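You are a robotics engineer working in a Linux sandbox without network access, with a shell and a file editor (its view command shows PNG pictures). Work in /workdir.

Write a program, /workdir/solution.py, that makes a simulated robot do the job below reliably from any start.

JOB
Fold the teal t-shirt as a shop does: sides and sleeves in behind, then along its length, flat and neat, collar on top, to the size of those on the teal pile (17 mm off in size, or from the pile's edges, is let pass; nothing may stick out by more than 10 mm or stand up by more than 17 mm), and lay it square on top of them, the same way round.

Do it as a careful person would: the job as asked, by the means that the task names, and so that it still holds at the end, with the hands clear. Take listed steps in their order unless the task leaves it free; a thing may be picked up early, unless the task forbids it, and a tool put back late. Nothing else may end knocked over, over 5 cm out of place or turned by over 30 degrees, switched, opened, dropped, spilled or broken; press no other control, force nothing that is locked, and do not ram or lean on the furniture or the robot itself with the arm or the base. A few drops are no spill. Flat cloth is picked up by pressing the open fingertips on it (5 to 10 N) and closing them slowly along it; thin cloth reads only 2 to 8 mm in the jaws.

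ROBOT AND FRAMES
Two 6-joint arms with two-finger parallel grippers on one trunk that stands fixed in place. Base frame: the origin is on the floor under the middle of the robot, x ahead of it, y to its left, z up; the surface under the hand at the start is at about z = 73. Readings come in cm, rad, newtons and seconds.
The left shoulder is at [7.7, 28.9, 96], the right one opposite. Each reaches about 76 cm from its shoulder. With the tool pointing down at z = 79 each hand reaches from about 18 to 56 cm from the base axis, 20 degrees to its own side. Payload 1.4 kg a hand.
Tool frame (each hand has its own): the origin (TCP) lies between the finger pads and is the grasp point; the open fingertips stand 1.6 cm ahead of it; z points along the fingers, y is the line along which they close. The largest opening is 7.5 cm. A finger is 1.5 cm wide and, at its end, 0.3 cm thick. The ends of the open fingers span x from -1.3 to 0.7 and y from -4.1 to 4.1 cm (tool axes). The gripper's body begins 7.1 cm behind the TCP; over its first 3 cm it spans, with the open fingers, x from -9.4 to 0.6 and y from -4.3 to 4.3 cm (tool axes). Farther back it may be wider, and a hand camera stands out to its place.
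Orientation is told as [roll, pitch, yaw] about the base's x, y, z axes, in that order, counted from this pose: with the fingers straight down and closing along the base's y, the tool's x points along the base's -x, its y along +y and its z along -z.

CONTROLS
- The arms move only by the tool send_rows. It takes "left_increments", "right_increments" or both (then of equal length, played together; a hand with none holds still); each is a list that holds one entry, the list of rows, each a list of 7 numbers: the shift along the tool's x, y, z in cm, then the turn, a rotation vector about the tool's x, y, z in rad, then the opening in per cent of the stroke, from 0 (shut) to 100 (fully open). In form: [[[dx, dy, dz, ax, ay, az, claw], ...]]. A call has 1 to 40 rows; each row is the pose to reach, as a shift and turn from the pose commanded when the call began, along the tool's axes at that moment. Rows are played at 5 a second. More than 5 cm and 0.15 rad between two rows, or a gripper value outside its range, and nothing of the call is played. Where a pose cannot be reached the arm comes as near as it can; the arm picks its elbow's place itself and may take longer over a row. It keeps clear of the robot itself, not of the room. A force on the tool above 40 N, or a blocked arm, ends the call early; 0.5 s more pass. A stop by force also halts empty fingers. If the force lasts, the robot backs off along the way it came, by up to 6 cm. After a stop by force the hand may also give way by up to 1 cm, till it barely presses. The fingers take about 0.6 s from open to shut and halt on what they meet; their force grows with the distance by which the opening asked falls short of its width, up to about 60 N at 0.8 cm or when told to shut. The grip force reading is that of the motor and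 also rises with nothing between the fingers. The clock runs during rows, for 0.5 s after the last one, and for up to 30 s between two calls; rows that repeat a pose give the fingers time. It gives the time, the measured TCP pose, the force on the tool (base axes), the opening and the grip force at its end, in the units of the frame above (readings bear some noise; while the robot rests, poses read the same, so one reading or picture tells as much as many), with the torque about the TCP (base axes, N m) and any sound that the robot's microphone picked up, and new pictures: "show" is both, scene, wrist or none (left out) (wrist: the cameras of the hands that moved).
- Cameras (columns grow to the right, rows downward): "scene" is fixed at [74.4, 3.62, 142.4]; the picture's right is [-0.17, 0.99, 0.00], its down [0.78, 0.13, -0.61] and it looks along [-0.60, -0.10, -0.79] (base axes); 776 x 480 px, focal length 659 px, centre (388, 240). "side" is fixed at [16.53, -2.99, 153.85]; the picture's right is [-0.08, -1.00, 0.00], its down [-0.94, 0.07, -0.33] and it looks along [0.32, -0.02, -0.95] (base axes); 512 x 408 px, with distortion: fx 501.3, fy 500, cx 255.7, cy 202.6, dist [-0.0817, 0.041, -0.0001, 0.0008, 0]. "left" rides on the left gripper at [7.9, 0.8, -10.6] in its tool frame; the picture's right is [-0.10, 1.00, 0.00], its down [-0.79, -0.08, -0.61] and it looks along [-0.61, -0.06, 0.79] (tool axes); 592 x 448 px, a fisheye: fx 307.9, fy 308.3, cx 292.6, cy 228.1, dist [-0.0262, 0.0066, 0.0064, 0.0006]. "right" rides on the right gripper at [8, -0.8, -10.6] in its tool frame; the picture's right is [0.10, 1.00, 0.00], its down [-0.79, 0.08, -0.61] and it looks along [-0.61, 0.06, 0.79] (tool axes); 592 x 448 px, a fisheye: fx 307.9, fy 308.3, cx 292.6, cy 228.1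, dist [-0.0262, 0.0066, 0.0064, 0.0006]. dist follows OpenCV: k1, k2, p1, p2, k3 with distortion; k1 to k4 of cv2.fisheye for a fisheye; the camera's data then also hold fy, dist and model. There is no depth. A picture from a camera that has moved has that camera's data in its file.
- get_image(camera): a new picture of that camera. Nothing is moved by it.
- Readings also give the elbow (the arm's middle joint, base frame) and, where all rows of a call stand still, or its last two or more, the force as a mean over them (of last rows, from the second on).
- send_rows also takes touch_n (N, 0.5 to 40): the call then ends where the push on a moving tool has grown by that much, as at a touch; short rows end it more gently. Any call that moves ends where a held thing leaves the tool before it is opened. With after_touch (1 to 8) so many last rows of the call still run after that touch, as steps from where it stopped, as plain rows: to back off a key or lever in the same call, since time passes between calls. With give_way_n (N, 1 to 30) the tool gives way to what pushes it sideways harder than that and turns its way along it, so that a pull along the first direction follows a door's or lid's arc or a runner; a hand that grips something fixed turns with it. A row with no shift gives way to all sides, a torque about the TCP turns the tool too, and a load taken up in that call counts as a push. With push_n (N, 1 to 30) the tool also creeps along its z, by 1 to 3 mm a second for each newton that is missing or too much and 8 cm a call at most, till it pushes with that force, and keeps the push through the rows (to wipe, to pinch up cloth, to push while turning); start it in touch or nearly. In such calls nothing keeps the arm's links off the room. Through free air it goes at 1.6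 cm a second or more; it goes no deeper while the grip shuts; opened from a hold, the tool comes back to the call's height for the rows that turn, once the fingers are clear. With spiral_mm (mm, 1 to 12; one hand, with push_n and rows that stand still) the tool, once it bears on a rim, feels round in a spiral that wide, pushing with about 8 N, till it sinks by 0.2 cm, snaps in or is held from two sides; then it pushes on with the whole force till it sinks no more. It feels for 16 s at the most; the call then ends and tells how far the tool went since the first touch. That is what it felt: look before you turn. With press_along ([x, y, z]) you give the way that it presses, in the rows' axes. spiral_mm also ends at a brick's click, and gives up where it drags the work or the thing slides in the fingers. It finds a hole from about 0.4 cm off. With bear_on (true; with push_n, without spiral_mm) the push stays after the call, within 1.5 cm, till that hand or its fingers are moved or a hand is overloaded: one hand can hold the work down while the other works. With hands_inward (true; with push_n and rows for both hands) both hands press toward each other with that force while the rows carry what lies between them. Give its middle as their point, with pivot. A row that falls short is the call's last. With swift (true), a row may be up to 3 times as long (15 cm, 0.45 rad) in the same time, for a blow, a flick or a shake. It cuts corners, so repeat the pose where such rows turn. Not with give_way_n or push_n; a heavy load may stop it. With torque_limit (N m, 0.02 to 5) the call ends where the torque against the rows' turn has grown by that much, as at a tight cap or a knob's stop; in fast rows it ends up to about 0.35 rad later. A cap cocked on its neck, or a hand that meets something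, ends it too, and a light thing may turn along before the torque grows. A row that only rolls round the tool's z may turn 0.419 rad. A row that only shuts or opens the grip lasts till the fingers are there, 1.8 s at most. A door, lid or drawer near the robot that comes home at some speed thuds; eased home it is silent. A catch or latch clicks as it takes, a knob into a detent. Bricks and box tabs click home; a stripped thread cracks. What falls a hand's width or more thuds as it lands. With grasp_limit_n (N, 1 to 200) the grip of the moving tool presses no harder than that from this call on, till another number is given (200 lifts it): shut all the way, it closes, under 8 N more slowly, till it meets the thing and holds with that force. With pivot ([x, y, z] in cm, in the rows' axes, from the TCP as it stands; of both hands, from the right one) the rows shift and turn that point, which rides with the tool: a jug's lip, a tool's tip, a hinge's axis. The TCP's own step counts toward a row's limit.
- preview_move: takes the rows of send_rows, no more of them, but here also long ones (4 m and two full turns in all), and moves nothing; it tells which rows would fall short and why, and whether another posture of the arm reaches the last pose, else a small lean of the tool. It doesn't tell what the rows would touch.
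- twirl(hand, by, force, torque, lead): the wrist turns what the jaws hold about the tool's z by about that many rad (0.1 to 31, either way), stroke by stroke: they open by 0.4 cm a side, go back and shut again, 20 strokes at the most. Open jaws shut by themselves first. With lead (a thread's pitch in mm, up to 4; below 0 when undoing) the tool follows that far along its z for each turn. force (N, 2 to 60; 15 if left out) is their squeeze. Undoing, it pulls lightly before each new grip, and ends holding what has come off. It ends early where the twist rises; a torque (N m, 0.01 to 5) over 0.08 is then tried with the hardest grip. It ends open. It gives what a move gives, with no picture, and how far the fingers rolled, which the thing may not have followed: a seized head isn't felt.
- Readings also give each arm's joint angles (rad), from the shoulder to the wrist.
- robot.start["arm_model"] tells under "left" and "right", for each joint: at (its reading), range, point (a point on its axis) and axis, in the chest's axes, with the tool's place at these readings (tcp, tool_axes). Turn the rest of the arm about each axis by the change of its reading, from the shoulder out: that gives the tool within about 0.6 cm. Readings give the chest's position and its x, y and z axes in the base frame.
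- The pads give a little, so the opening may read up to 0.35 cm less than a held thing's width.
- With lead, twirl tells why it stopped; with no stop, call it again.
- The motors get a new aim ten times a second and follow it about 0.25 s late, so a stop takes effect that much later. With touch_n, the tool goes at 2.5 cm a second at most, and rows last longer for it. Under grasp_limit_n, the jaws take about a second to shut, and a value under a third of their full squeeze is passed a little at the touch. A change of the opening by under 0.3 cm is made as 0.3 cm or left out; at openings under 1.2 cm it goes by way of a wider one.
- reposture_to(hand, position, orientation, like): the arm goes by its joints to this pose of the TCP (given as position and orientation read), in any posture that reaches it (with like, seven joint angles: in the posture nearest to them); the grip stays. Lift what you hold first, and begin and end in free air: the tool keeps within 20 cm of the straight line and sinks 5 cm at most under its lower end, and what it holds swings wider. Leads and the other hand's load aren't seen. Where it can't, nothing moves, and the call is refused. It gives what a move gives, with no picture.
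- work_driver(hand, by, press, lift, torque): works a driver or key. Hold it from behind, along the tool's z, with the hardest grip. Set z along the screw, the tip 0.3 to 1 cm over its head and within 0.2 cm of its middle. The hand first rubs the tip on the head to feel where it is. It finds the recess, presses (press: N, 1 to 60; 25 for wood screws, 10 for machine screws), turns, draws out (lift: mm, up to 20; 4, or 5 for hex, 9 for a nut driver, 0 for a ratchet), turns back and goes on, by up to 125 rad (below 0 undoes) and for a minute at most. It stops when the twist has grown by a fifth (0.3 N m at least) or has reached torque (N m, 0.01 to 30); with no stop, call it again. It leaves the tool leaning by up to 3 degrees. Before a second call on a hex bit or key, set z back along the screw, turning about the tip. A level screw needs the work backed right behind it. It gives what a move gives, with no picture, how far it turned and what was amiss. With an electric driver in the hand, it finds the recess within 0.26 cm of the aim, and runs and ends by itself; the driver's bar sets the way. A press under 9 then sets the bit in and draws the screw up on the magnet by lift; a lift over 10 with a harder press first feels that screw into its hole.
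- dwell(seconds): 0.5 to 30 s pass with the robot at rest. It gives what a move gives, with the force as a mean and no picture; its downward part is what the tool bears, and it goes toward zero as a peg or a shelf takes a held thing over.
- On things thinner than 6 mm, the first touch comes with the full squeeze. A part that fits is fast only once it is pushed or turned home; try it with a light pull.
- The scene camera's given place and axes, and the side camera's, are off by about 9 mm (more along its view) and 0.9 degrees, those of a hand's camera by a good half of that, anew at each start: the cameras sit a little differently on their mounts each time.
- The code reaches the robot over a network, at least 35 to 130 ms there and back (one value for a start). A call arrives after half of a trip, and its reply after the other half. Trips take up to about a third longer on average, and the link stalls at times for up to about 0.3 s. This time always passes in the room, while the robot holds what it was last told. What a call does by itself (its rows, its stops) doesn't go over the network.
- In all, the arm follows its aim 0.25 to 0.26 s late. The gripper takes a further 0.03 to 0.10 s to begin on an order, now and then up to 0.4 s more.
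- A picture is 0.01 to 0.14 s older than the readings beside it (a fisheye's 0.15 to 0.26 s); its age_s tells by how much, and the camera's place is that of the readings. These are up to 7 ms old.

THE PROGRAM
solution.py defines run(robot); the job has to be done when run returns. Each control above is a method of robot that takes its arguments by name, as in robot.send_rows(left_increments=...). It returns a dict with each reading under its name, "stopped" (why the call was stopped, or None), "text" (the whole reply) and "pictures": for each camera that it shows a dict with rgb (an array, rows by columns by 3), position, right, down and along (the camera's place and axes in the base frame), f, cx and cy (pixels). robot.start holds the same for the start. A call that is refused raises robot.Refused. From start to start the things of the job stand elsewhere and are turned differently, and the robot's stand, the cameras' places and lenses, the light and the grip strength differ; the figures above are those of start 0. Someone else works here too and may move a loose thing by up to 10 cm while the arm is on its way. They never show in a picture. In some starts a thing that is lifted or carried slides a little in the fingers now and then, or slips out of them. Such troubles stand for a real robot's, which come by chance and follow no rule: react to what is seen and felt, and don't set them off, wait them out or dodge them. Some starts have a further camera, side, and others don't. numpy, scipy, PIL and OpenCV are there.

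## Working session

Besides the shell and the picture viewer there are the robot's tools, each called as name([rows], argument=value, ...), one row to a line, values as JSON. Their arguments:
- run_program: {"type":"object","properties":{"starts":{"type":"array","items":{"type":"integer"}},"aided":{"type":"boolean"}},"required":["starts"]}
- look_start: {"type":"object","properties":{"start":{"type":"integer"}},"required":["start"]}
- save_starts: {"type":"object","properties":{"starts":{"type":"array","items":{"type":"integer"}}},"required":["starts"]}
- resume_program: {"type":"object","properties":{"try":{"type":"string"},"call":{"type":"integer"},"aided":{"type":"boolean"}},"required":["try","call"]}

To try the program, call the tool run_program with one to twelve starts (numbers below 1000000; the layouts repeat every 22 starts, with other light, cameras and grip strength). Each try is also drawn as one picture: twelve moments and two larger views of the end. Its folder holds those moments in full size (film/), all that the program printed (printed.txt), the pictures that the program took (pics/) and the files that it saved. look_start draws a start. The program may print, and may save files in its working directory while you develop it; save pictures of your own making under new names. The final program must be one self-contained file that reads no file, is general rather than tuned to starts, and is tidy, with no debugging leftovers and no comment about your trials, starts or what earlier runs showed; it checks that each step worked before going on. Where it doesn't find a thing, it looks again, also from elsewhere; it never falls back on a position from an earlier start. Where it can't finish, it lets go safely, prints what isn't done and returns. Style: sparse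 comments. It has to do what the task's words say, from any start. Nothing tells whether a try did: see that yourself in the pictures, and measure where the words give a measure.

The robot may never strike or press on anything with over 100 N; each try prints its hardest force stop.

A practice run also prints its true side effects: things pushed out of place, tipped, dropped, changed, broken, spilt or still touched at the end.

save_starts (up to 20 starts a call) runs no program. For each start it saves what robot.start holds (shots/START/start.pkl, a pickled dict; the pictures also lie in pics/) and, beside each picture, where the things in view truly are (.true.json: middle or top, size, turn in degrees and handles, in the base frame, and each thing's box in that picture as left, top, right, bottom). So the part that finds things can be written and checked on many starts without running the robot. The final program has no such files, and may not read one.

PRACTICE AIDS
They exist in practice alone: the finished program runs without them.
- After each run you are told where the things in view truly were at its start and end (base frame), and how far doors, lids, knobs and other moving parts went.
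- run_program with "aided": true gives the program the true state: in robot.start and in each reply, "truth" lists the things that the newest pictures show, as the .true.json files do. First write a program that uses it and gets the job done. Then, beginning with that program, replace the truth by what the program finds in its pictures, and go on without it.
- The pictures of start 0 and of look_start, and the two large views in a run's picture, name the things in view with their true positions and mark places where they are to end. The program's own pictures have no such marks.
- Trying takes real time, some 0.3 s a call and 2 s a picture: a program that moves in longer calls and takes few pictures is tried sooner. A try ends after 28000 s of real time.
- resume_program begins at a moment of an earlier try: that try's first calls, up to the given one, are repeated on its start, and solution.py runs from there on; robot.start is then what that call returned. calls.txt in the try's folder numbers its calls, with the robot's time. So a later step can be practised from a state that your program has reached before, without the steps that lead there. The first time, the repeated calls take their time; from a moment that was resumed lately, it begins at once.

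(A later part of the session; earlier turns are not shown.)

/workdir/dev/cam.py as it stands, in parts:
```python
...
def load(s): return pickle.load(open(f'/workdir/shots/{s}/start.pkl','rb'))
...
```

View /workdir/dev/m.png

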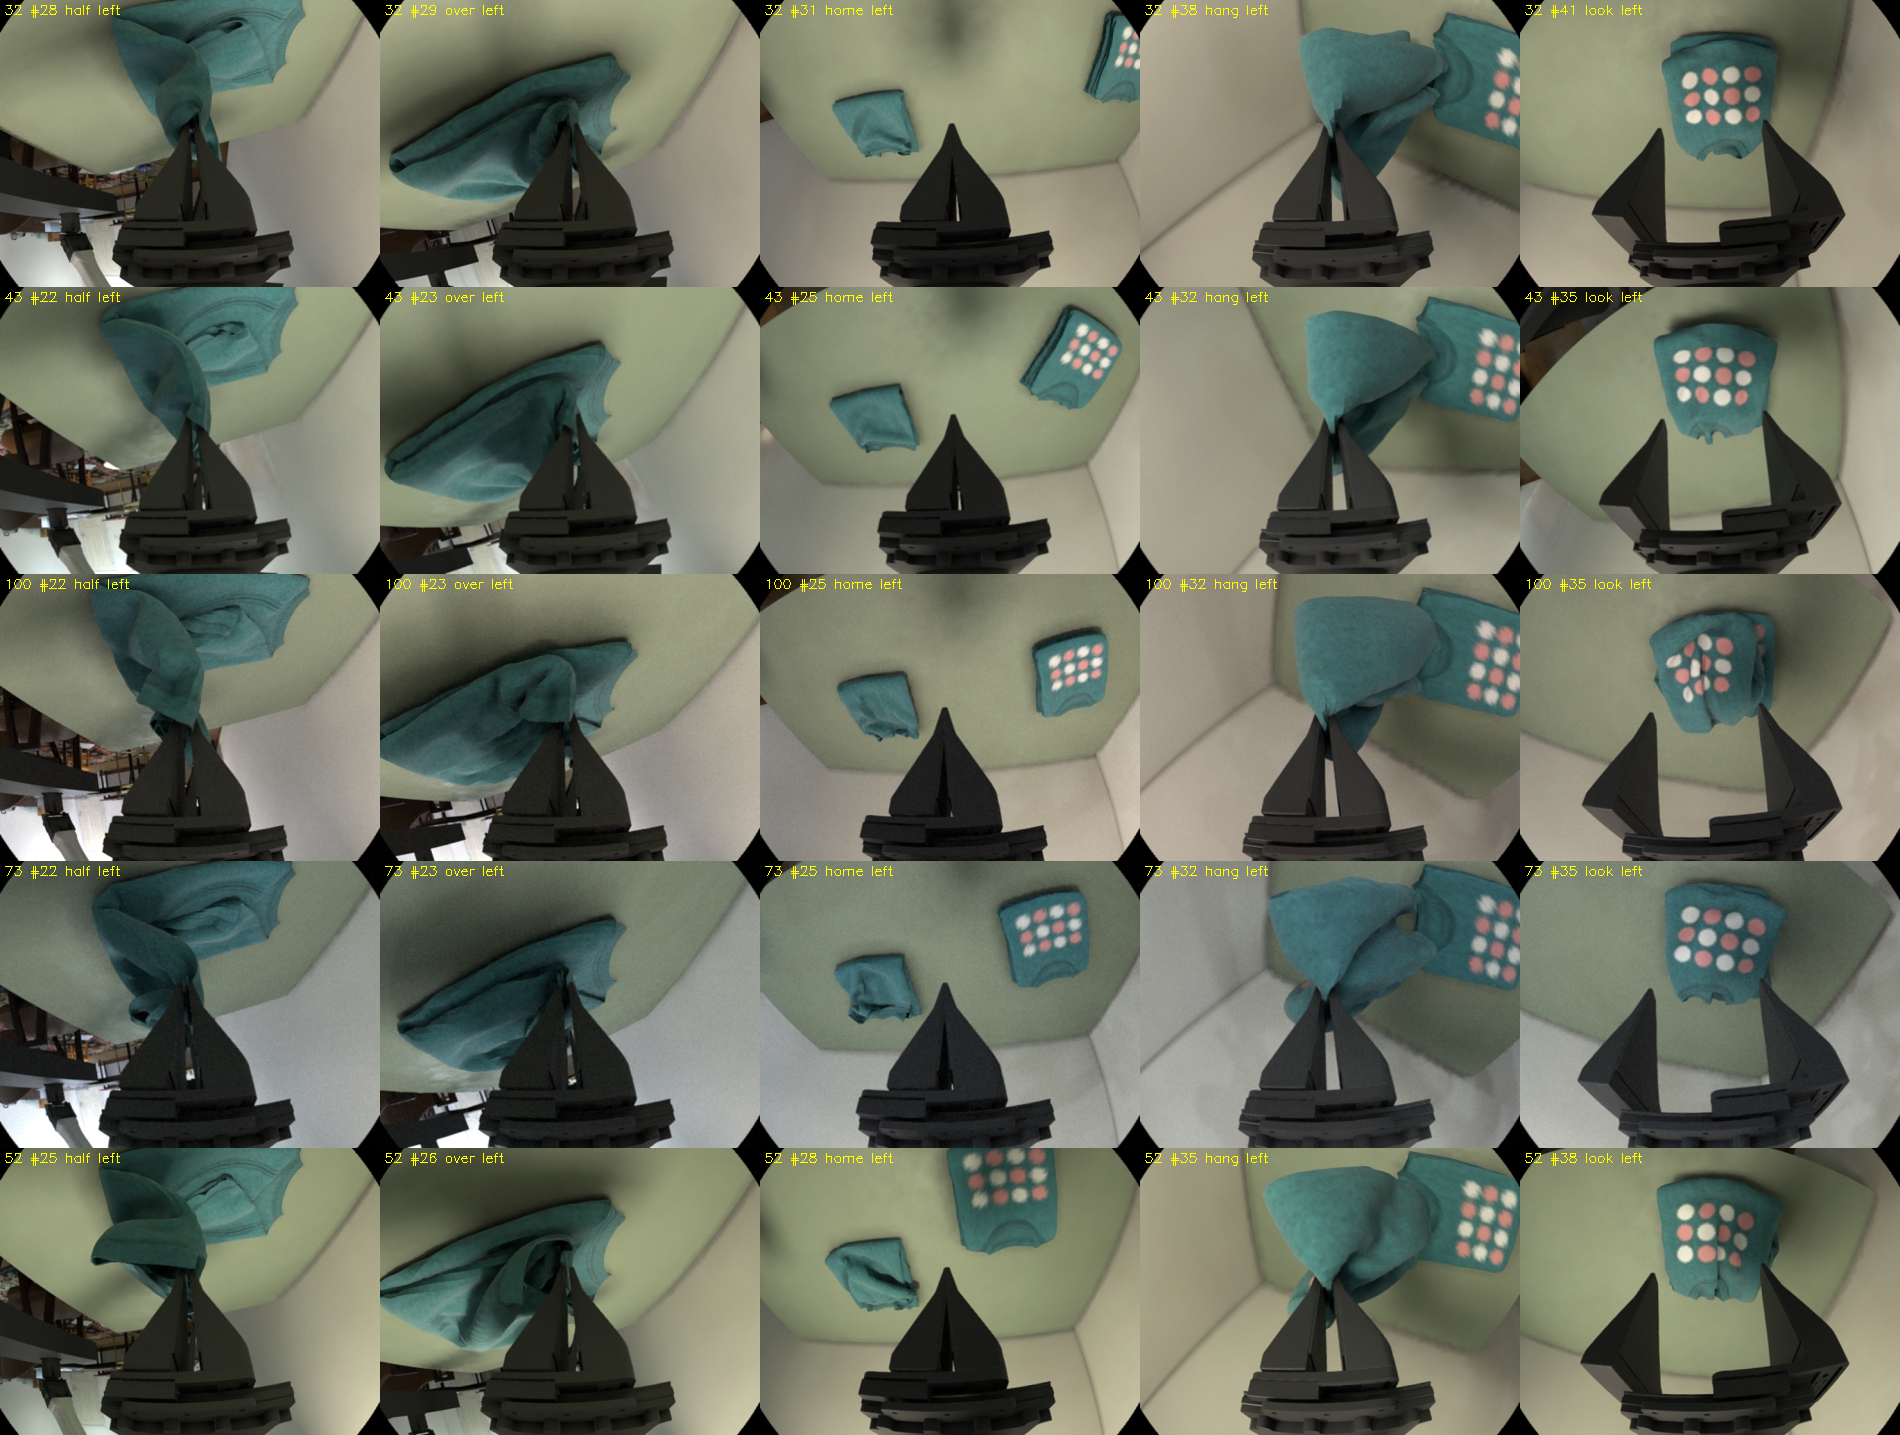

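View /workdir/runs/010_start32/film.png

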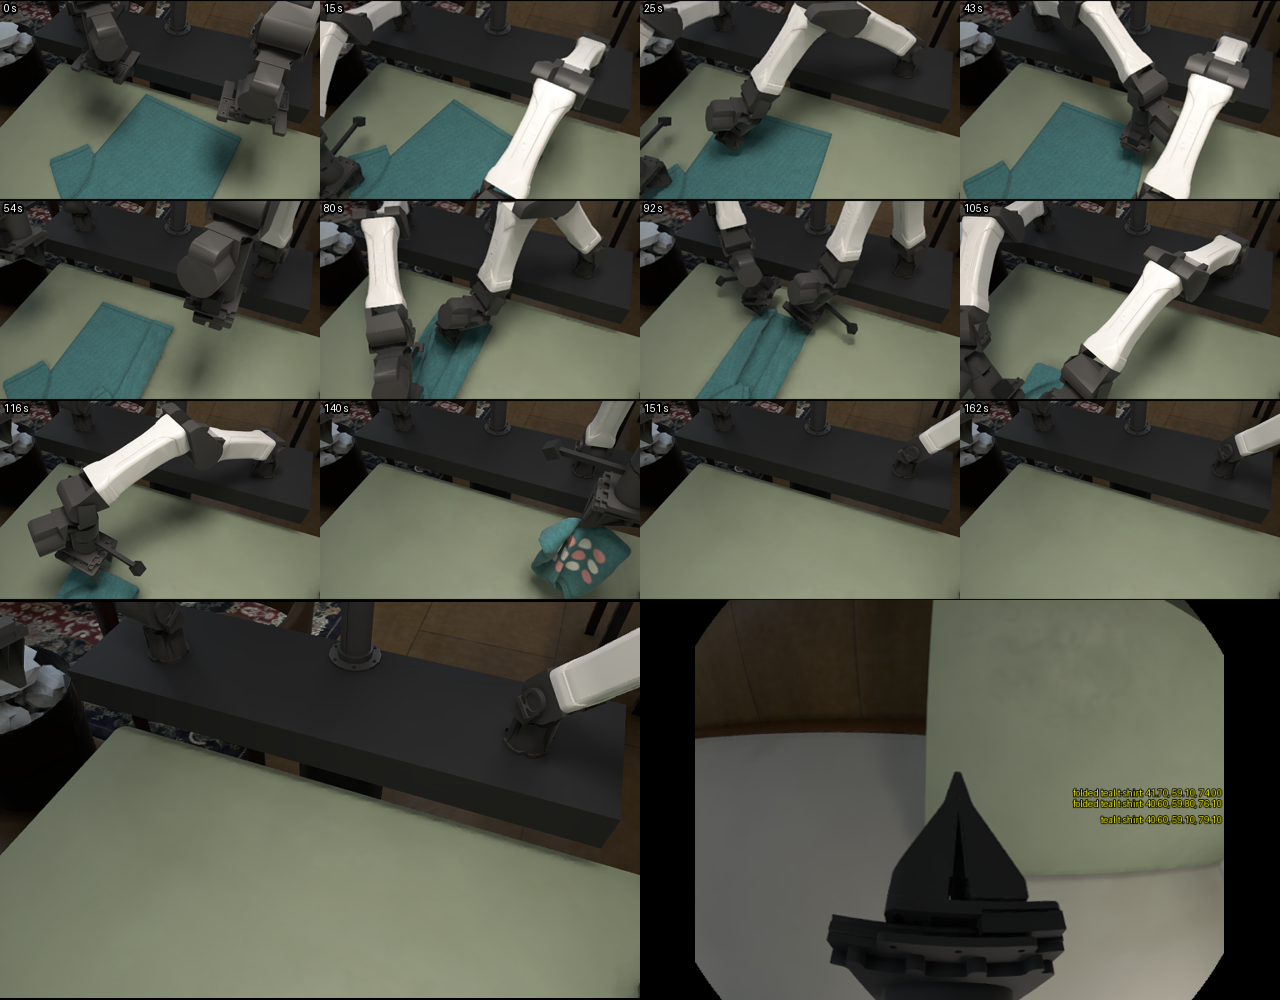

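```bash
cd /workdir; python3 - <<'E'
import pickle,glob,numpy as np,re
for s in (32,43,73,83,63,92,52,100):
    d=f'runs/010_start{s}'; fs=sorted(glob.glob(d+'/c*.pkl')); R=[pickle.load(open(f,'rb')) for f in fs]
    h=[r for r in R if r['tag']=='home'][-1]; t=[t for t in h['r']['truth'] if t['name']=='teal t-shirt'][0]
    print(s,'packet',{k:t[k] for k in t if k in('size','top_z','own_corners','neck')})
    T=R[-1]['r']['truth']; t=[t for t in T if t['name']=='teal t-shirt'][0]; print('   end',{k:t[k] for k in t if k in('size','top_z','centre','yaw')})
print(T)
E
python3 dev/p.py 4 470 010 32,43,73,83 home l 60,100,320,290; cp dev/m.png dev/o.png; python3 dev/p.py 4 470 010 32,43,73,83 look l 130,20,460,290; python3 -c "
import cv2,numpy as np; cv2.imwrite('dev/m.png',np.vstack([cv2.imread('dev/o.png'),cv2.imread('dev/m.png')]))"
```

```text
32 packet {'top_z': 77.4, 'own_corners': [[67.5, -4.6, 74.0], [63.7, 1.2, 75.6], [58.2, -4.4, 74.5], [59.3, 4.4, 74.0]], 'neck': [67.5, -2.0, 73.2]}
   end {'centre': [40.6, 59.1, 79.1], 'top_z': 82.1}
43 packet {'top_z': 78.0, 'own_corners': [[68.5, -3.7, 73.9], [68.1, 3.5, 73.9], [59.6, -3.5, 74.6], [60.5, 2.8, 75.4]], 'neck': [68.9, -0.7, 73.2]}
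   end {'centre': [43.5, 46.5, 79.0], 'top_z': 82.6}
73 packet {'top_z': 79.5, 'own_corners': [[65.3, -6.9, 79.3], [68.5, 5.4, 75.9], [60.9, -0.9, 73.9], [61.5, 1.4, 75.4]], 'neck': [70.3, 1.6, 73.2]}
   end {'centre': [47.1, 40.6, 78.8], 'top_z': 81.8}
83 packet {'top_z': 79.0, 'own_corners': [[65.6, -5.7, 75.2], [68.2, 7.3, 75.0], [60.5, -0.6, 74.3], [58.9, 5.5, 74.6]], 'neck': [69.2, 0.9, 73.2]}
   end {'centre': [39.2, 54.7, 78.8], 'top_z': 82.9}
63 packet {'top_z': 78.3, 'own_corners': [[65.5, -7.1, 77.7], [65.5, 5.7, 76.0], [57.0, -3.7, 74.7], [59.6, 1.9, 74.7]], 'neck': [68.5, -0.8, 73.2]}
   end {'centre': [33.1, 49.4, 78.9], 'top_z': 82.3}
92 packet {'top_z': 79.2, 'own_corners': [[63.4, -8.2, 77.5], [65.2, 4.5, 77.0], [59.5, -0.1, 73.9], [60.5, 0.5, 75.3]], 'neck': [68.0, -0.8, 73.2]}
   end {'centre': [39.4, 59.6, 78.9], 'top_z': 82.3}
52 packet {'top_z': 78.9, 'own_corners': [[65.5, -5.8, 76.0], [65.2, 4.9, 76.2], [56.9, -0.7, 74.6], [57.9, 4.1, 74.5]], 'neck': [67.5, 0.5, 73.2]}
   end {'centre': [36.0, 30.5, 78.8], 'top_z': 82.7}
100 packet {'top_z': 77.7, 'own_corners': [[67.7, -3.2, 76.8], [67.9, 4.5, 75.5], [59.9, -1.9, 74.5], [58.4, 0.6, 75.4]], 'neck': [68.7, -1.3, 73.2]}
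   end {'centre': [51.3, 43.4, 78.9], 'top_z': 82.0}
[{'name': 'teal t-shirt', 'centre': [51.3, 43.4, 78.9], 'corners': [[55.6, 54.0, 77.7], [39.7, 47.3, 78.3], [46.9, 32.4, 77.6], [64.3, 41.7, 77.4]], 'top_z': 82.0, 'own_corners': [[57.5, 52.9, 77.3], [57.0, 42.1, 78.7], [56.7, 47.8, 77.7], [53.8, 44.1, 78.5]], 'lies_open': 0.26, 'neck': [61.5, 42.7, 77.7]}, {'name': 'folded teal t-shirt', 'centre': [50.8, 46.6, 76.1], 'size': [18.9, 22.9, 2.1], 'yaw': -71.0, 'tilt': 0, 'foot_top_z': [75.1, 77.2]}, {'name': 'folded teal t-shirt', 'centre': [52.1, 46.5, 74.0], 'size': [18.9, 22.9, 2.1], 'yaw': -73.0, 'tilt': 0, 'foot_top_z': [72.8, 75.2]}]
```

View /workdir/dev/m.png

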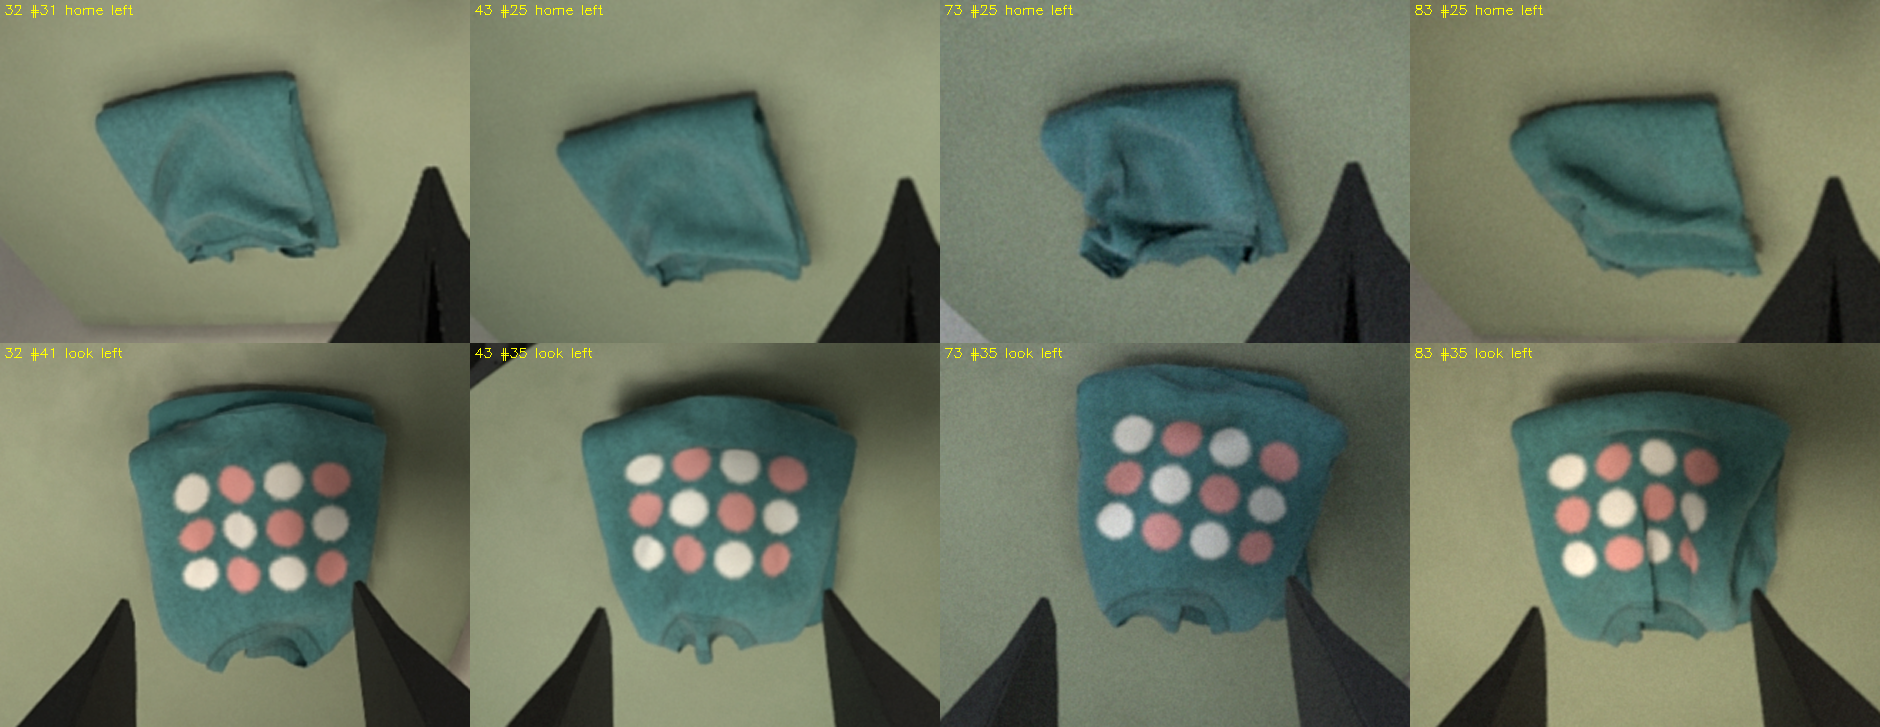

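```bash
cd /workdir; awk '/^#/{printf "\n%s %s %s %s",$1,$2,$3,$4} /^    T/{printf " top %s",$NF}' runs/010_start43/log.txt | paste - - - | column -t; sed -n '/^#18/,/^#35/p' runs/010_start43/log.txt | grep -v "^    T" | cut -c1-130
```

```text
#18 above t=67.2 real=869 
    l [26.84  5.72 76.5 ] err [-0.34  0.23 -0.5 ] [0.8 1.  0.1] F [-3.7, 3.9, 2.7] w 4.5 g 0.0
    r [26.63 -6.93 76.33] err [-0.49 -0.42 -0.67] [-0.7  1.2 -0.3] F [-0.7, -2.1, 3.0] w 4.5 g 0.0
    fix left [-0.18  0.12 -0.19] [ 1.6  1.4 -1.7] 49 1.02
    fix right [-0.17  0.18 -0.49] [-5.7 -1.6 -0.6] 66 1.03
#19 press t=69.6 real=888 
    l [26.83  5.89 73.46] err [-0.35  0.39 -0.24] [0.8 0.5 0.1] F [-1.1, 0.3, 15.2] w 4.5 g 0.0
    r [26.84 -6.62 73.48] err [-0.28 -0.12 -0.22] [-0.6 -0.  -0. ] F [-1.8, -1.7, 15.8] w 4.5 g 0.0
#20 close t=75.0 real=991 
    l [27.94  5.39 73.55] err [ 0.77 -0.11 -0.15] [-0.2 -2.4  0. ] F [-1.0, 1.2, 11.5] w 0.42 g 11.5
    r [28.06 -6.35 73.47] err [ 0.94  0.15 -0.23] [-0.3 -3.1 -0.2] F [-1.9, -2.1, 12.5] w 0.68 g 9.7
#21 lift t=77.0 real=1078 
    l [29.6   5.52 74.45] err [ 0.17  0.03 -0.25] [ 0.6  0.  -0.1] F [-3.7, 2.1, 1.6] w 0.39 g 10.4
    r [29.5  -6.39 74.35] err [ 0.13  0.12 -0.35] [-0.3 -0.6  0.4] F [-4.0, -1.3, 1.9] w 0.42 g 10.1
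#22 half t=80.5 real=1185 
    l [51.42  5.45 86.92] err [-0.1   0.07 -0.32] [-0.   0.3  0.3] F [-10.2, 3.0, -1.6] w 0.39 g 9.7
    r [51.27 -6.71 86.91] err [-0.2  -0.09 -0.33] [-0.1  0.1 -0. ] F [-11.3, -2.0, -1.4] w 0.42 g 9.8
#23 over t=83.2 real=1274 
    l [64.29  5.31 76.02] err [-0.24 -0.01  0.02] [ 0.2  0.5 -0.4] F [-13.2, 3.3, 2.1] w 0.39 g 10.3
    r [64.1  -6.78 75.76] err [-0.38 -0.1  -0.24] [-0.3  0.7  0.2] F [-15.7, -3.8, 2.6] w 0.42 g 10.3
#24 off t=85.3 real=1327 
    l [65.42  8.69 78.95] err [-0.12  0.37 -1.05] [0.9 0.5 0.4] F [14.7, -4.7, -2.9] w 1.61 g 0.1
    r [65.52 -9.78 79.44] err [ 0.06 -0.1  -0.56] [-0.5 -0.3 -0.2] F [16.9, 5.0, -1.7] w 1.61 g 0.0
#25 home t=89.2 real=1342 
    l [35.96 20.98 97.15] err [-0.04 -0.02  0.15] [-0.  -0.5 -0.1] F [6.3, -2.5, 3.2] w 0.0 g 45.5
    r [ 35.87 -20.79  97.06] err [-0.13  0.21  0.06] [ 0.2 -0.8  0.5] F [6.8, 2.3, 2.8] w 0.0 g 45.6
#26 above t=93.7 real=1355 
    l [49.37 -0.67 79.25] err [ 0.17 -0.07  0.75] [-0.1 -0.8 -0. ] F [6.8, -3.6, 2.0] w 4.99 g 0.1
    r [ 29.77 -36.11  94.88] err [-0.23 -0.11 -0.12] [-0.3 -0.2  0.1] F [5.8, -0.2, 2.5] w 0.0 g 45.4
#27 press t=96.5 real=1396 
    l [49.2  -0.63 73.66] err [-0.   -0.02  0.1 ] [ 0.1 -0.2 -0.2] F [-7.9, 5.1, 11.2] w 4.99 g 0.1
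#28 close t=105.5 real=1781 
    l [50.32 -0.94 73.63] err [ 1.12 -0.34  0.08] [-0.5 -2.6 -0.6] F [-2.3, 1.8, 9.1] w 1.17 g 4.8
#29 lift t=107.0 real=1813 
    l [52.92 -1.46 76.39] err [ 1.22 -0.84  1.83] [-2.7 -4.4  0.1] F [-5.9, 2.7, 1.9] w 0.86 g 9.1
#30 up t=112.2 real=1873 
    l [ 36.71  20.16 100.75] err [-0.29  0.16 -0.25] [-0.2 -2.1 -0. ] F [7.5, -5.4, 2.9] w 0.83 g 7.5
#31 turn t=117.5 real=1934 
    l [ 37.8   30.01 100.73] err [-0.2   0.01 -0.27] [ 0.2 -1.2 -0.7] F [8.1, -0.1, 2.9] w 0.65 g 10.5
#32 hang t=121.2 real=1971 
    l [ 57.22  42.61 100.14] err [-0.11  0.36 -0.36] [0.9 0.5 0.2] F [-12.1, -6.8, -6.6] w 0.6 g 8.1
#33 lay t=126.4 real=2024 
    l [36.29 50.29 79.47] err [-0.09  0.01  0.07] [-0.   0.3  0.3] F [0.9, -1.3, 3.9] w 0.6 g 8.8
#34 off t=128.7 real=2043 
    l [33.96 51.35 83.38] err [-0.01  0.14 -0.08] [0.8 0.1 0.1] F [1.3, -0.2, -4.7] w 2.5 g 0.1
#35 look t=133.1 real=2050 bash: column: command not found
```

```bash
cd /workdir; ls; ls dev; wc -l dev/lib2.py dev/e8.py; cat dev/lib2.py
```

```text
dev
pics
runs
shots
solution.py
start0
tools_sheet.py
cam.py
caps.npy
col.py
e1.py
e2.py
e3.py
e4.py
e5.py
e6.py
e7.py
e8.py
f1.py
f2.py
g1.py
g2.py
g3.py
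g4.py
k1.py
k2.py
kin.py
l1.py
lib0.py
lib1.py
lib2.py
m.png
m.py
mall.sh
mock.py
o.png
o1.py
p.py
q.py
r1.py
r2.py
r3.py
r4.py
r5.py
sheet.py
sheet_a.png
sheet_b.png
sheet_c.png
sheet_d.png
t1.py
v1.py
v2.py
v3.py
v4.py
vis0.py
  209 dev/lib2.py
  132 dev/e8.py
  341 total
import numpy as np, cv2, time, pickle, os
from scipy.spatial.transform import Rotation as Rot
from scipy.ndimage import map_coordinates
from scipy.optimize import least_squares
np.set_printoptions(precision=2,suppress=True,linewidth=200)
DOWN=np.diag([-1.,1,-1]); HANDS=('left','right'); UP=np.array([0,0,1.]); TIP=np.array([0.35,0,1.6]); TABLE=73.0
JOINTS=[0,1,3,4,5,6]
FRICTION=np.radians([0.4,1.5,1.0,1.15,0.6,0.9]); SAG=np.radians([0,-0.25,0,0,0,0])
rad=np.radians; GAIN=np.array([80,80,80,10,10,10.])
def rv(R): return cv2.Rodrigues(np.ascontiguousarray(R))[0].ravel()
def mat(v): return cv2.Rodrigues(np.asarray(v,float))[0]
def rpy(r,p,y): return Rot.from_euler('xyz',[r,p,y]).as_matrix()@DOWN
def rz(a): return mat([0,0,a])
def unit(v): return np.asarray(v,float)/np.linalg.norm(v)
def tool(yaw,lean=(0,0)):
    "lean: horizontal vector toward which the body tips, length in rad"
    return mat([-lean[1],lean[0],0])@rz(yaw)@DOWN
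def log(*a):
    with open('log.txt','a') as f: print(*a,file=f)
def project(c,P):
    P=np.asarray(P,float)-np.asarray(c['position'])
    x,y,z=P@np.asarray(c['right']),P@np.asarray(c['down']),P@np.asarray(c['along'])
    fy=c.get('fy',c['f'])
    if c.get('model')=='fisheye':
        r=np.hypot(x,y)+1e-9; t=np.minimum(np.arctan2(r,z),1.5); k=c['dist']; t2=t*t
        d=t*(1+t2*(k[0]+t2*(k[1]+t2*(k[2]+t2*k[3]))))/r
        a,b=x*d,y*d
    else:
        a,b=x/z,y/z
        if 'dist' in c:
            k1,k2,p1,p2,k3=c['dist']; r2=a*a+b*b; d=1+r2*(k1+r2*(k2+r2*k3))
            a,b=a*d+2*p1*a*b+p2*(r2+2*a*a),b*d+p1*(r2+2*b*b)+2*p2*a*b
    return np.stack([c['cx']+c['f']*a,c['cy']+fy*b],-1)
def moved(c,d):
    R=mat(d[3:6]); e=dict(c); e['position']=np.asarray(c['position'])+d[:3]
    for k in('right','down','along'): e[k]=R@np.asarray(c[k])
    return e
def classes(rgb):
    im=cv2.GaussianBlur(rgb.astype(np.float32),(0,0),0.8)+3
    a=np.log(im[...,1]/im[...,0]); b=np.log(im[...,2]/im[...,1]); g=im[...,1]
    green=(a-b>0.1)&(b<-0.06)&(b>-0.45)&(a>-0.15)&(a<0.25)&(g>35)
    a0,b0=np.median(a[green]),np.median(b[green])
    a-=a0; b-=b0
    teal=(a>0.19)&(b>0.03)&(g>18)
    table=(abs(a)<0.1)&(abs(b)<0.085)&(g>22)
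    return a,teal,table
def outline(half,step=1.0):
    P=np.array(half+[(u,-v) for u,v in half[::-1] if v>0]); pts=[];tan=[]
    for a,b in zip(P,np.roll(P,-1,0)):
        L=np.linalg.norm(b-a); n=max(1,int(round(L/step)))
        for k in range(n): pts.append(a+(b-a)*(k+.5)/n); tan.append((b-a)/L)
    tan=np.array(tan)
    return np.array(pts),np.c_[-tan[:,1],tan[:,0]]
def edges(c,cl,P,N,reach):
    a,teal,table=cl
    q=project(c,P); t=project(c,P+0.1*np.cross(N,[0,0,1]))-q; n=np.c_[t[:,1],-t[:,0]]; n/=np.linalg.norm(n,axis=1)[:,None]+1e-9
    n*=np.sign(((project(c,P+0.1*N)-q)*n).sum(1))[:,None]
    s=np.arange(-reach-4,reach+4.01,1.); X=q[:,None]+s[None,:,None]*n[:,None]
    smp=lambda im,o: map_coordinates(im,[X[...,1],X[...,0]],order=o,cval=0)
    A,T,B=smp(a,1),smp(teal.astype(np.uint8),0)>0,smp(table.astype(np.uint8),0)>0
    ok=T[:,4:-4]&~T[:,5:-3]&T[:,2:-6]&T[:,1:-7]&B[:,8:]&B[:,7:-1]
    cost=np.where(ok,abs(s[4:-4]),1e9); k=cost.argmin(1)+4; good=cost.min(1)<1e9; i=np.arange(len(q))
    hi=(A[i,k-3]+A[i,k-2])/2; lo=(A[i,k+4]+A[i,k+3])/2
    w=np.clip((np.stack([A[i,k+j] for j in range(-1,3)],1)-lo[:,None])/(hi-lo+1e-6)[:,None],0,1)
    off=s[k]-1.5+w.sum(1)
    return good,q+off[:,None]*n,n
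HALF=[(0,0),(0,16.65),(26.4,16.62),(24.55,20.3),(34.15,26.1),(37.6,20.3),(40,15.9),(41.1,13.4),(43.65,6.9),(45,5.3),(43.75,2.8),(43.4,0)]
def wedge(sg):
    # finger seen from its camera, apex at (30,14)
    m=np.zeros((64*4,60*4),np.uint8)
    P=np.array([(-2,1.5),(0,0),(2.5,0.5),(6.5,16),(8,50),(-33,50),(-26,38)],float)*[sg,1]+[30,14]
    cv2.fillPoly(m,[((P+.5)*4-.5).round().astype(np.int32)],255)
    return cv2.GaussianBlur(cv2.resize(m,(60,64),interpolation=cv2.INTER_AREA).astype(np.float32),(0,0),0.8)[4:44,8:52]
def tips(c,p,R,w=7.5):
    g=-np.log(c['rgb'][...,1].astype(np.float32)+8); out=[]
    for sg in (1,-1):
        q=project(c,p+R@[0.7,-sg*(w/2+0.17),1.6]).round().astype(int); r=26
        win=g[q[1]-10-r:q[1]+30+r,q[0]-22-r:q[0]+22+r]
        M=cv2.matchTemplate(win,wedge(sg),cv2.TM_CCOEFF_NORMED); y,x=np.unravel_index(M[1:-1,1:-1].argmax(),(2*r-1,2*r-1)); y+=1;x+=1
        sub=lambda a,b,c:(a-c)/(2*(a-2*b+c)-1e-9)
        out.append((q[0]+x-r+sub(*M[y,x-1:x+2]),q[1]+y-r+sub(*M[y-1:y+2,x]),M[y,x]))
    return np.array(out)
def mount(c,p,R,w=7.5):
    t=tips(c,p,R,w); P=p+np.array([[0.7,-w/2-0.17,1.6],[0.7,w/2+0.17,1.6]])@R.T
    f=lambda d: np.r_[(project(moved(c,np.r_[R@d[:3],R@d[3:]]),P)-t[:,:2]).ravel()/0.7,d[:3]/0.3,d[3:]/0.005]
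    s=least_squares(f,np.zeros(6)); return s.x,t,s.cost
class Arm:
    def __init__(s,name,start):
        m=start['arm_model'][name]; chest=np.array([0,0,96.])
        s.name=name; s.at=np.array(m['at'])[JOINTS]; s.rng=np.array(m['range'])[JOINTS]
        s.pt=np.array(m['point'])[JOINTS]+chest; s.ax=np.array([unit(a) for a in np.array(m['axis'])[JOINTS]])
        s.R=mat(rv(np.array(m['tool_axes']).T@DOWN))@DOWN; s.p=np.array(m['tcp'])+chest+s.R@TIP
        s.q=s.at.copy(); s.cmd=s.at.copy(); s.open=100.; s.twist=np.zeros(6); s.shift=np.zeros(3); s.mount=np.zeros(6)
        s.base=s.pt[0].copy()
    def fk(s,q,full=False):
        R=np.eye(3); t=np.zeros(3); pts=[]; axs=[]
        for i in range(6):
            pts.append(R@s.pt[i]+t); axs.append(R@s.ax[i])
            Q=mat(s.ax[i]*(q[i]-s.at[i])); t=t+R@(s.pt[i]-Q@s.pt[i]); R=R@Q
        if full: return R@s.p+t,R@s.R,np.array(pts),np.array(axs)
        return R@s.p+t,R@s.R
    def true(s,q=None):
        q=s.q if q is None else q
        return s.fk(q)[0]+s.shift,s.fk(q+s.twist)[1]
    def ik(s,p,R,q=None):
        q=(s.q if q is None else q).copy(); lo,hi=s.rng[:,0]+0.04,s.rng[:,1]-0.04; lo[2]=0.4
        for it in range(60):
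            a,A,pts,axs=s.fk(q,True); J=np.vstack([np.cross(axs,a-pts).T,3*axs.T])
            e=np.r_[p-a-s.shift,3*rv(R@s.fk(q+s.twist)[1].T)]
            d=J.T@np.linalg.solve(J@J.T+0.3*np.eye(6),e)
            held=((q<=lo)&(d<0))|((q>=hi)&(d>0))
            if held.any(): J=J*~held; d=J.T@np.linalg.solve(J@J.T+0.3*np.eye(6),e)
            if np.abs(d).max()<1e-4: break
            q=np.clip(q+d*min(1,0.3/np.abs(d).max()),lo,hi)
        return q,np.linalg.norm(e)
    def fix(s,q,p,R):
        a,A,pts,axs=s.fk(q,True); s.shift=p-a; tw=np.zeros(6)
        for _ in range(4):
            _,A,_,axs=s.fk(q+tw,True); tw[3:]+=np.linalg.solve(axs[3:].T,rv(R@A.T))
        s.twist=tw
class Bot:
    def __init__(s,robot):
        s.r=robot; s.arm={h:Arm(h,robot.start) for h in HANDS}; s.n=0; s.t0=time.time(); s.take(robot.start)
        for h,A in s.arm.items():
            c=robot.start['pictures'][h]; p,R=A.fk(A.q); A.mount=mount(c,p-R@TIP,R)[0]; A.goal=(*A.true(),100.,0.); A.lag=np.zeros(6); A.load=np.zeros(6)
    def take(s,r):
        s.last=r
        for h,A in s.arm.items():
            p,R=np.array(r[h+'_position']),rpy(*r[h+'_orientation'])
            A.q=np.array(r[h+'_joint angles'])[JOINTS]; A.width=r[h+'_width']
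    def cam(s,h,r=None):
        A=s.arm[h]; c=(r or s.last)['pictures'][h]; p0,R0=A.fk(A.q); p,R=A.true()
        c=moved(c,np.r_[R0@A.mount[:3],R0@A.mount[3:]]); D=R@R0.T
        return moved(c,np.r_[p+D@(c['position']-p0)-c['position'],rv(D)])
    def play(s,paths,tag='',**kw):
        n=max(len(p) for p in paths.values()); Q={}
        for h,P in paths.items():
            A=s.arm[h]; P=list(P)+[P[-1]]*(n-len(P)); q=A.q.copy(); f=np.clip(A.cmd-A.q-SAG-A.load,-1.3*FRICTION,1.3*FRICTION); Q[h]=[]; worst=0
            if A.goal[3]>0: q=A.ik(*A.goal[:2])[0]; f=A.lag
            for p,R,o,F in P:
                q1,e=A.ik(p,R,q); d=q1-q; worst=max(worst,e)
                aim=np.sign(d)*np.maximum(FRICTION,f*np.sign(d)); f=f+(aim-f)*(1-np.exp(-abs(d)/rad(0.25))); q=q1
                a,_,pts,axs=A.fk(q,True); A.load=-F*np.cross(axs,a-pts)[:,2]/100/GAIN
                Q[h].append((np.clip(q+SAG+f+A.load,A.rng[:,0]+0.01,A.rng[:,1]-0.01),o))
            A.goal=P[-1]; A.lag=f
            if worst>0.5: log('   !! lean',h,round(np.degrees(worst/3)))
            Q[h]=[(q,o,*A.fk(q)) for q,o in Q[h]]
        for i in range(0,n,40):
            a={}
            for h in paths:
                A=s.arm[h]; p0,R0=A.fk(A.cmd); p0=p0-R0@TIP
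                a[h+'_increments']=[[[float(x) for x in (*(R0.T@(p-R@TIP-p0)),*rv(R0.T@R),o)] for q,o,p,R in Q[h][i:i+40]]]
            k=dict(kw)
            if i+40<n: k.pop('show',None)
            r=s.r.send_rows(swift=True,**a,**k) if s.swift(a) else s.r.send_rows(**a,**k)
            s.n+=1; s.take(r)
            if 'out of reach' in r['text']: r['stopped']=' '.join(l[:10]+l[55:] for l in r['text'].split('\n') if 'out of reach' in l)
            for h in paths:
                A=s.arm[h]; A.cmd,A.open=Q[h][min(n,i+40)-1][:2]
                if r['stopped']: A.cmd=A.q.copy(); A.load=np.zeros(6); A.goal=(*A.true(),A.goal[2],0.)
            s.note(tag,paths)
            if r['stopped']: break
        return r
    def swift(s,a):
        for rows in a.values():
            rows=np.vstack([np.zeros(7),rows[0]])
            if np.linalg.norm(np.diff(rows[:,:3],axis=0),axis=1).max()>4.95: return True
            if max(np.linalg.norm(rv(mat(x[3:6]).T@mat(y[3:6]))) for x,y in zip(rows,rows[1:]))>0.148: return True
        return False
    def note(s,tag,hs):
        r=s.last
        log(f"#{s.n} {tag} t={r['t']:.1f} real={time.time()-s.t0:.0f} {r['stopped'] or ''}")
        for h in hs:
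            A=s.arm[h]; p,R=A.true()
            log('   ',h[0],p,'err',p-A.goal[0],np.degrees(rv(R@A.goal[1].T)).round(1),'F',r[h+'_contact_force'],'w',r[h+'_width'],'g',r[h+'_grip_force'])
        if r.get('pictures'):
            for t in r.get('truth') or []:
                if t['name']=='teal t-shirt': log('    T',t.get('own_corners'),t.get('neck'),'top',t.get('top_z'))
            pickle.dump(dict(r=dict(r),arms={h:dict(A.__dict__) for h,A in s.arm.items()},tag=tag),open(f'c{s.n:03d}.pkl','wb'))
    def line(s,h,way,step=3.,turn=0.11):
        A=s.arm[h]; p0,R0,o0,F0=A.goal; out=[]
        for p,R,o,*F in way:
            p=p0 if p is None else np.array(p,float); R=R0 if R is None else R; o=o0 if o is None else o; F=F[0] if F else 0.
            d=rv(R0.T@R); n=int(max(1,np.ceil(max(np.linalg.norm(p-p0)/step,np.linalg.norm(d)/turn,abs(o-o0)/25))))
            out+=[(p0+(p-p0)*k/n,R0@mat(d*k/n),o0+(o-o0)*k/n,F0+(F-F0)*k/n) for k in range(1,n+1)]
            p0,R0,o0,F0=p,R,o,F
        return out
    def go(s,ways,step=3.,tag='',hold=0,**kw):
        P={h:s.line(h,w,step) for h,w in ways.items()}
        return s.play({h:p+[p[-1]]*hold for h,p in P.items()},tag,**kw)
    def locate(s,h,P,N,reaches=(30,15,8,4,3),apply=True):
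        c=s.cam(h); cl=classes(c['rgb']); d=np.zeros(6); A=s.arm[h]; tip,R=A.true(); lever=c['position']-tip
        cam=lambda d: moved(c,np.r_[d[:3]+mat(d[3:])@lever-lever,d[3:]])
        sig=np.r_[[0.8]*3,[0.05]*3]
        for reach in reaches:
            g,e,n=edges(cam(d),cl,P,N,reach)
            f=lambda d: np.r_[((project(cam(d),P[g])-e[g])*n[g]).sum(1)/(reach/6+0.3),d/sig]
            d=least_squares(f,d,loss='cauchy').x
        rr=((e-project(cam(d),P))*n).sum(1)[g]
        log('    fix',h,d[:3],np.degrees(d[3:]).round(1),g.sum(),np.sqrt(np.mean(rr**2)).round(2))
        if not apply: return
        raw=A.fk(A.q)[0]; tip=tip+d[:3]; ray=mat(d[3:])@lever; tip=tip+ray*(raw[2]-tip[2])/ray[2]
        A.fix(A.q,tip,mat(d[3:])@R); A.goal=(*A.true(),*A.goal[2:]); log('    shift',A.shift,np.degrees(A.twist[3:]).round(1))
def shirt_frame(T):
    t=[t for t in T if t['name']=='teal t-shirt'][0]; oc=np.array(t['own_corners'])
    o=(oc[0]+oc[1])/2; o[2]=TABLE; v=oc[1]-oc[0]; v[2]=0; v=unit(v); u=np.array([v[1],-v[0],0])
    return o,u,v
def pct(w): return w/7.5*100
def variant(n): return int(os.getcwd().split('start')[-1].split('_')[0])//22%n
```

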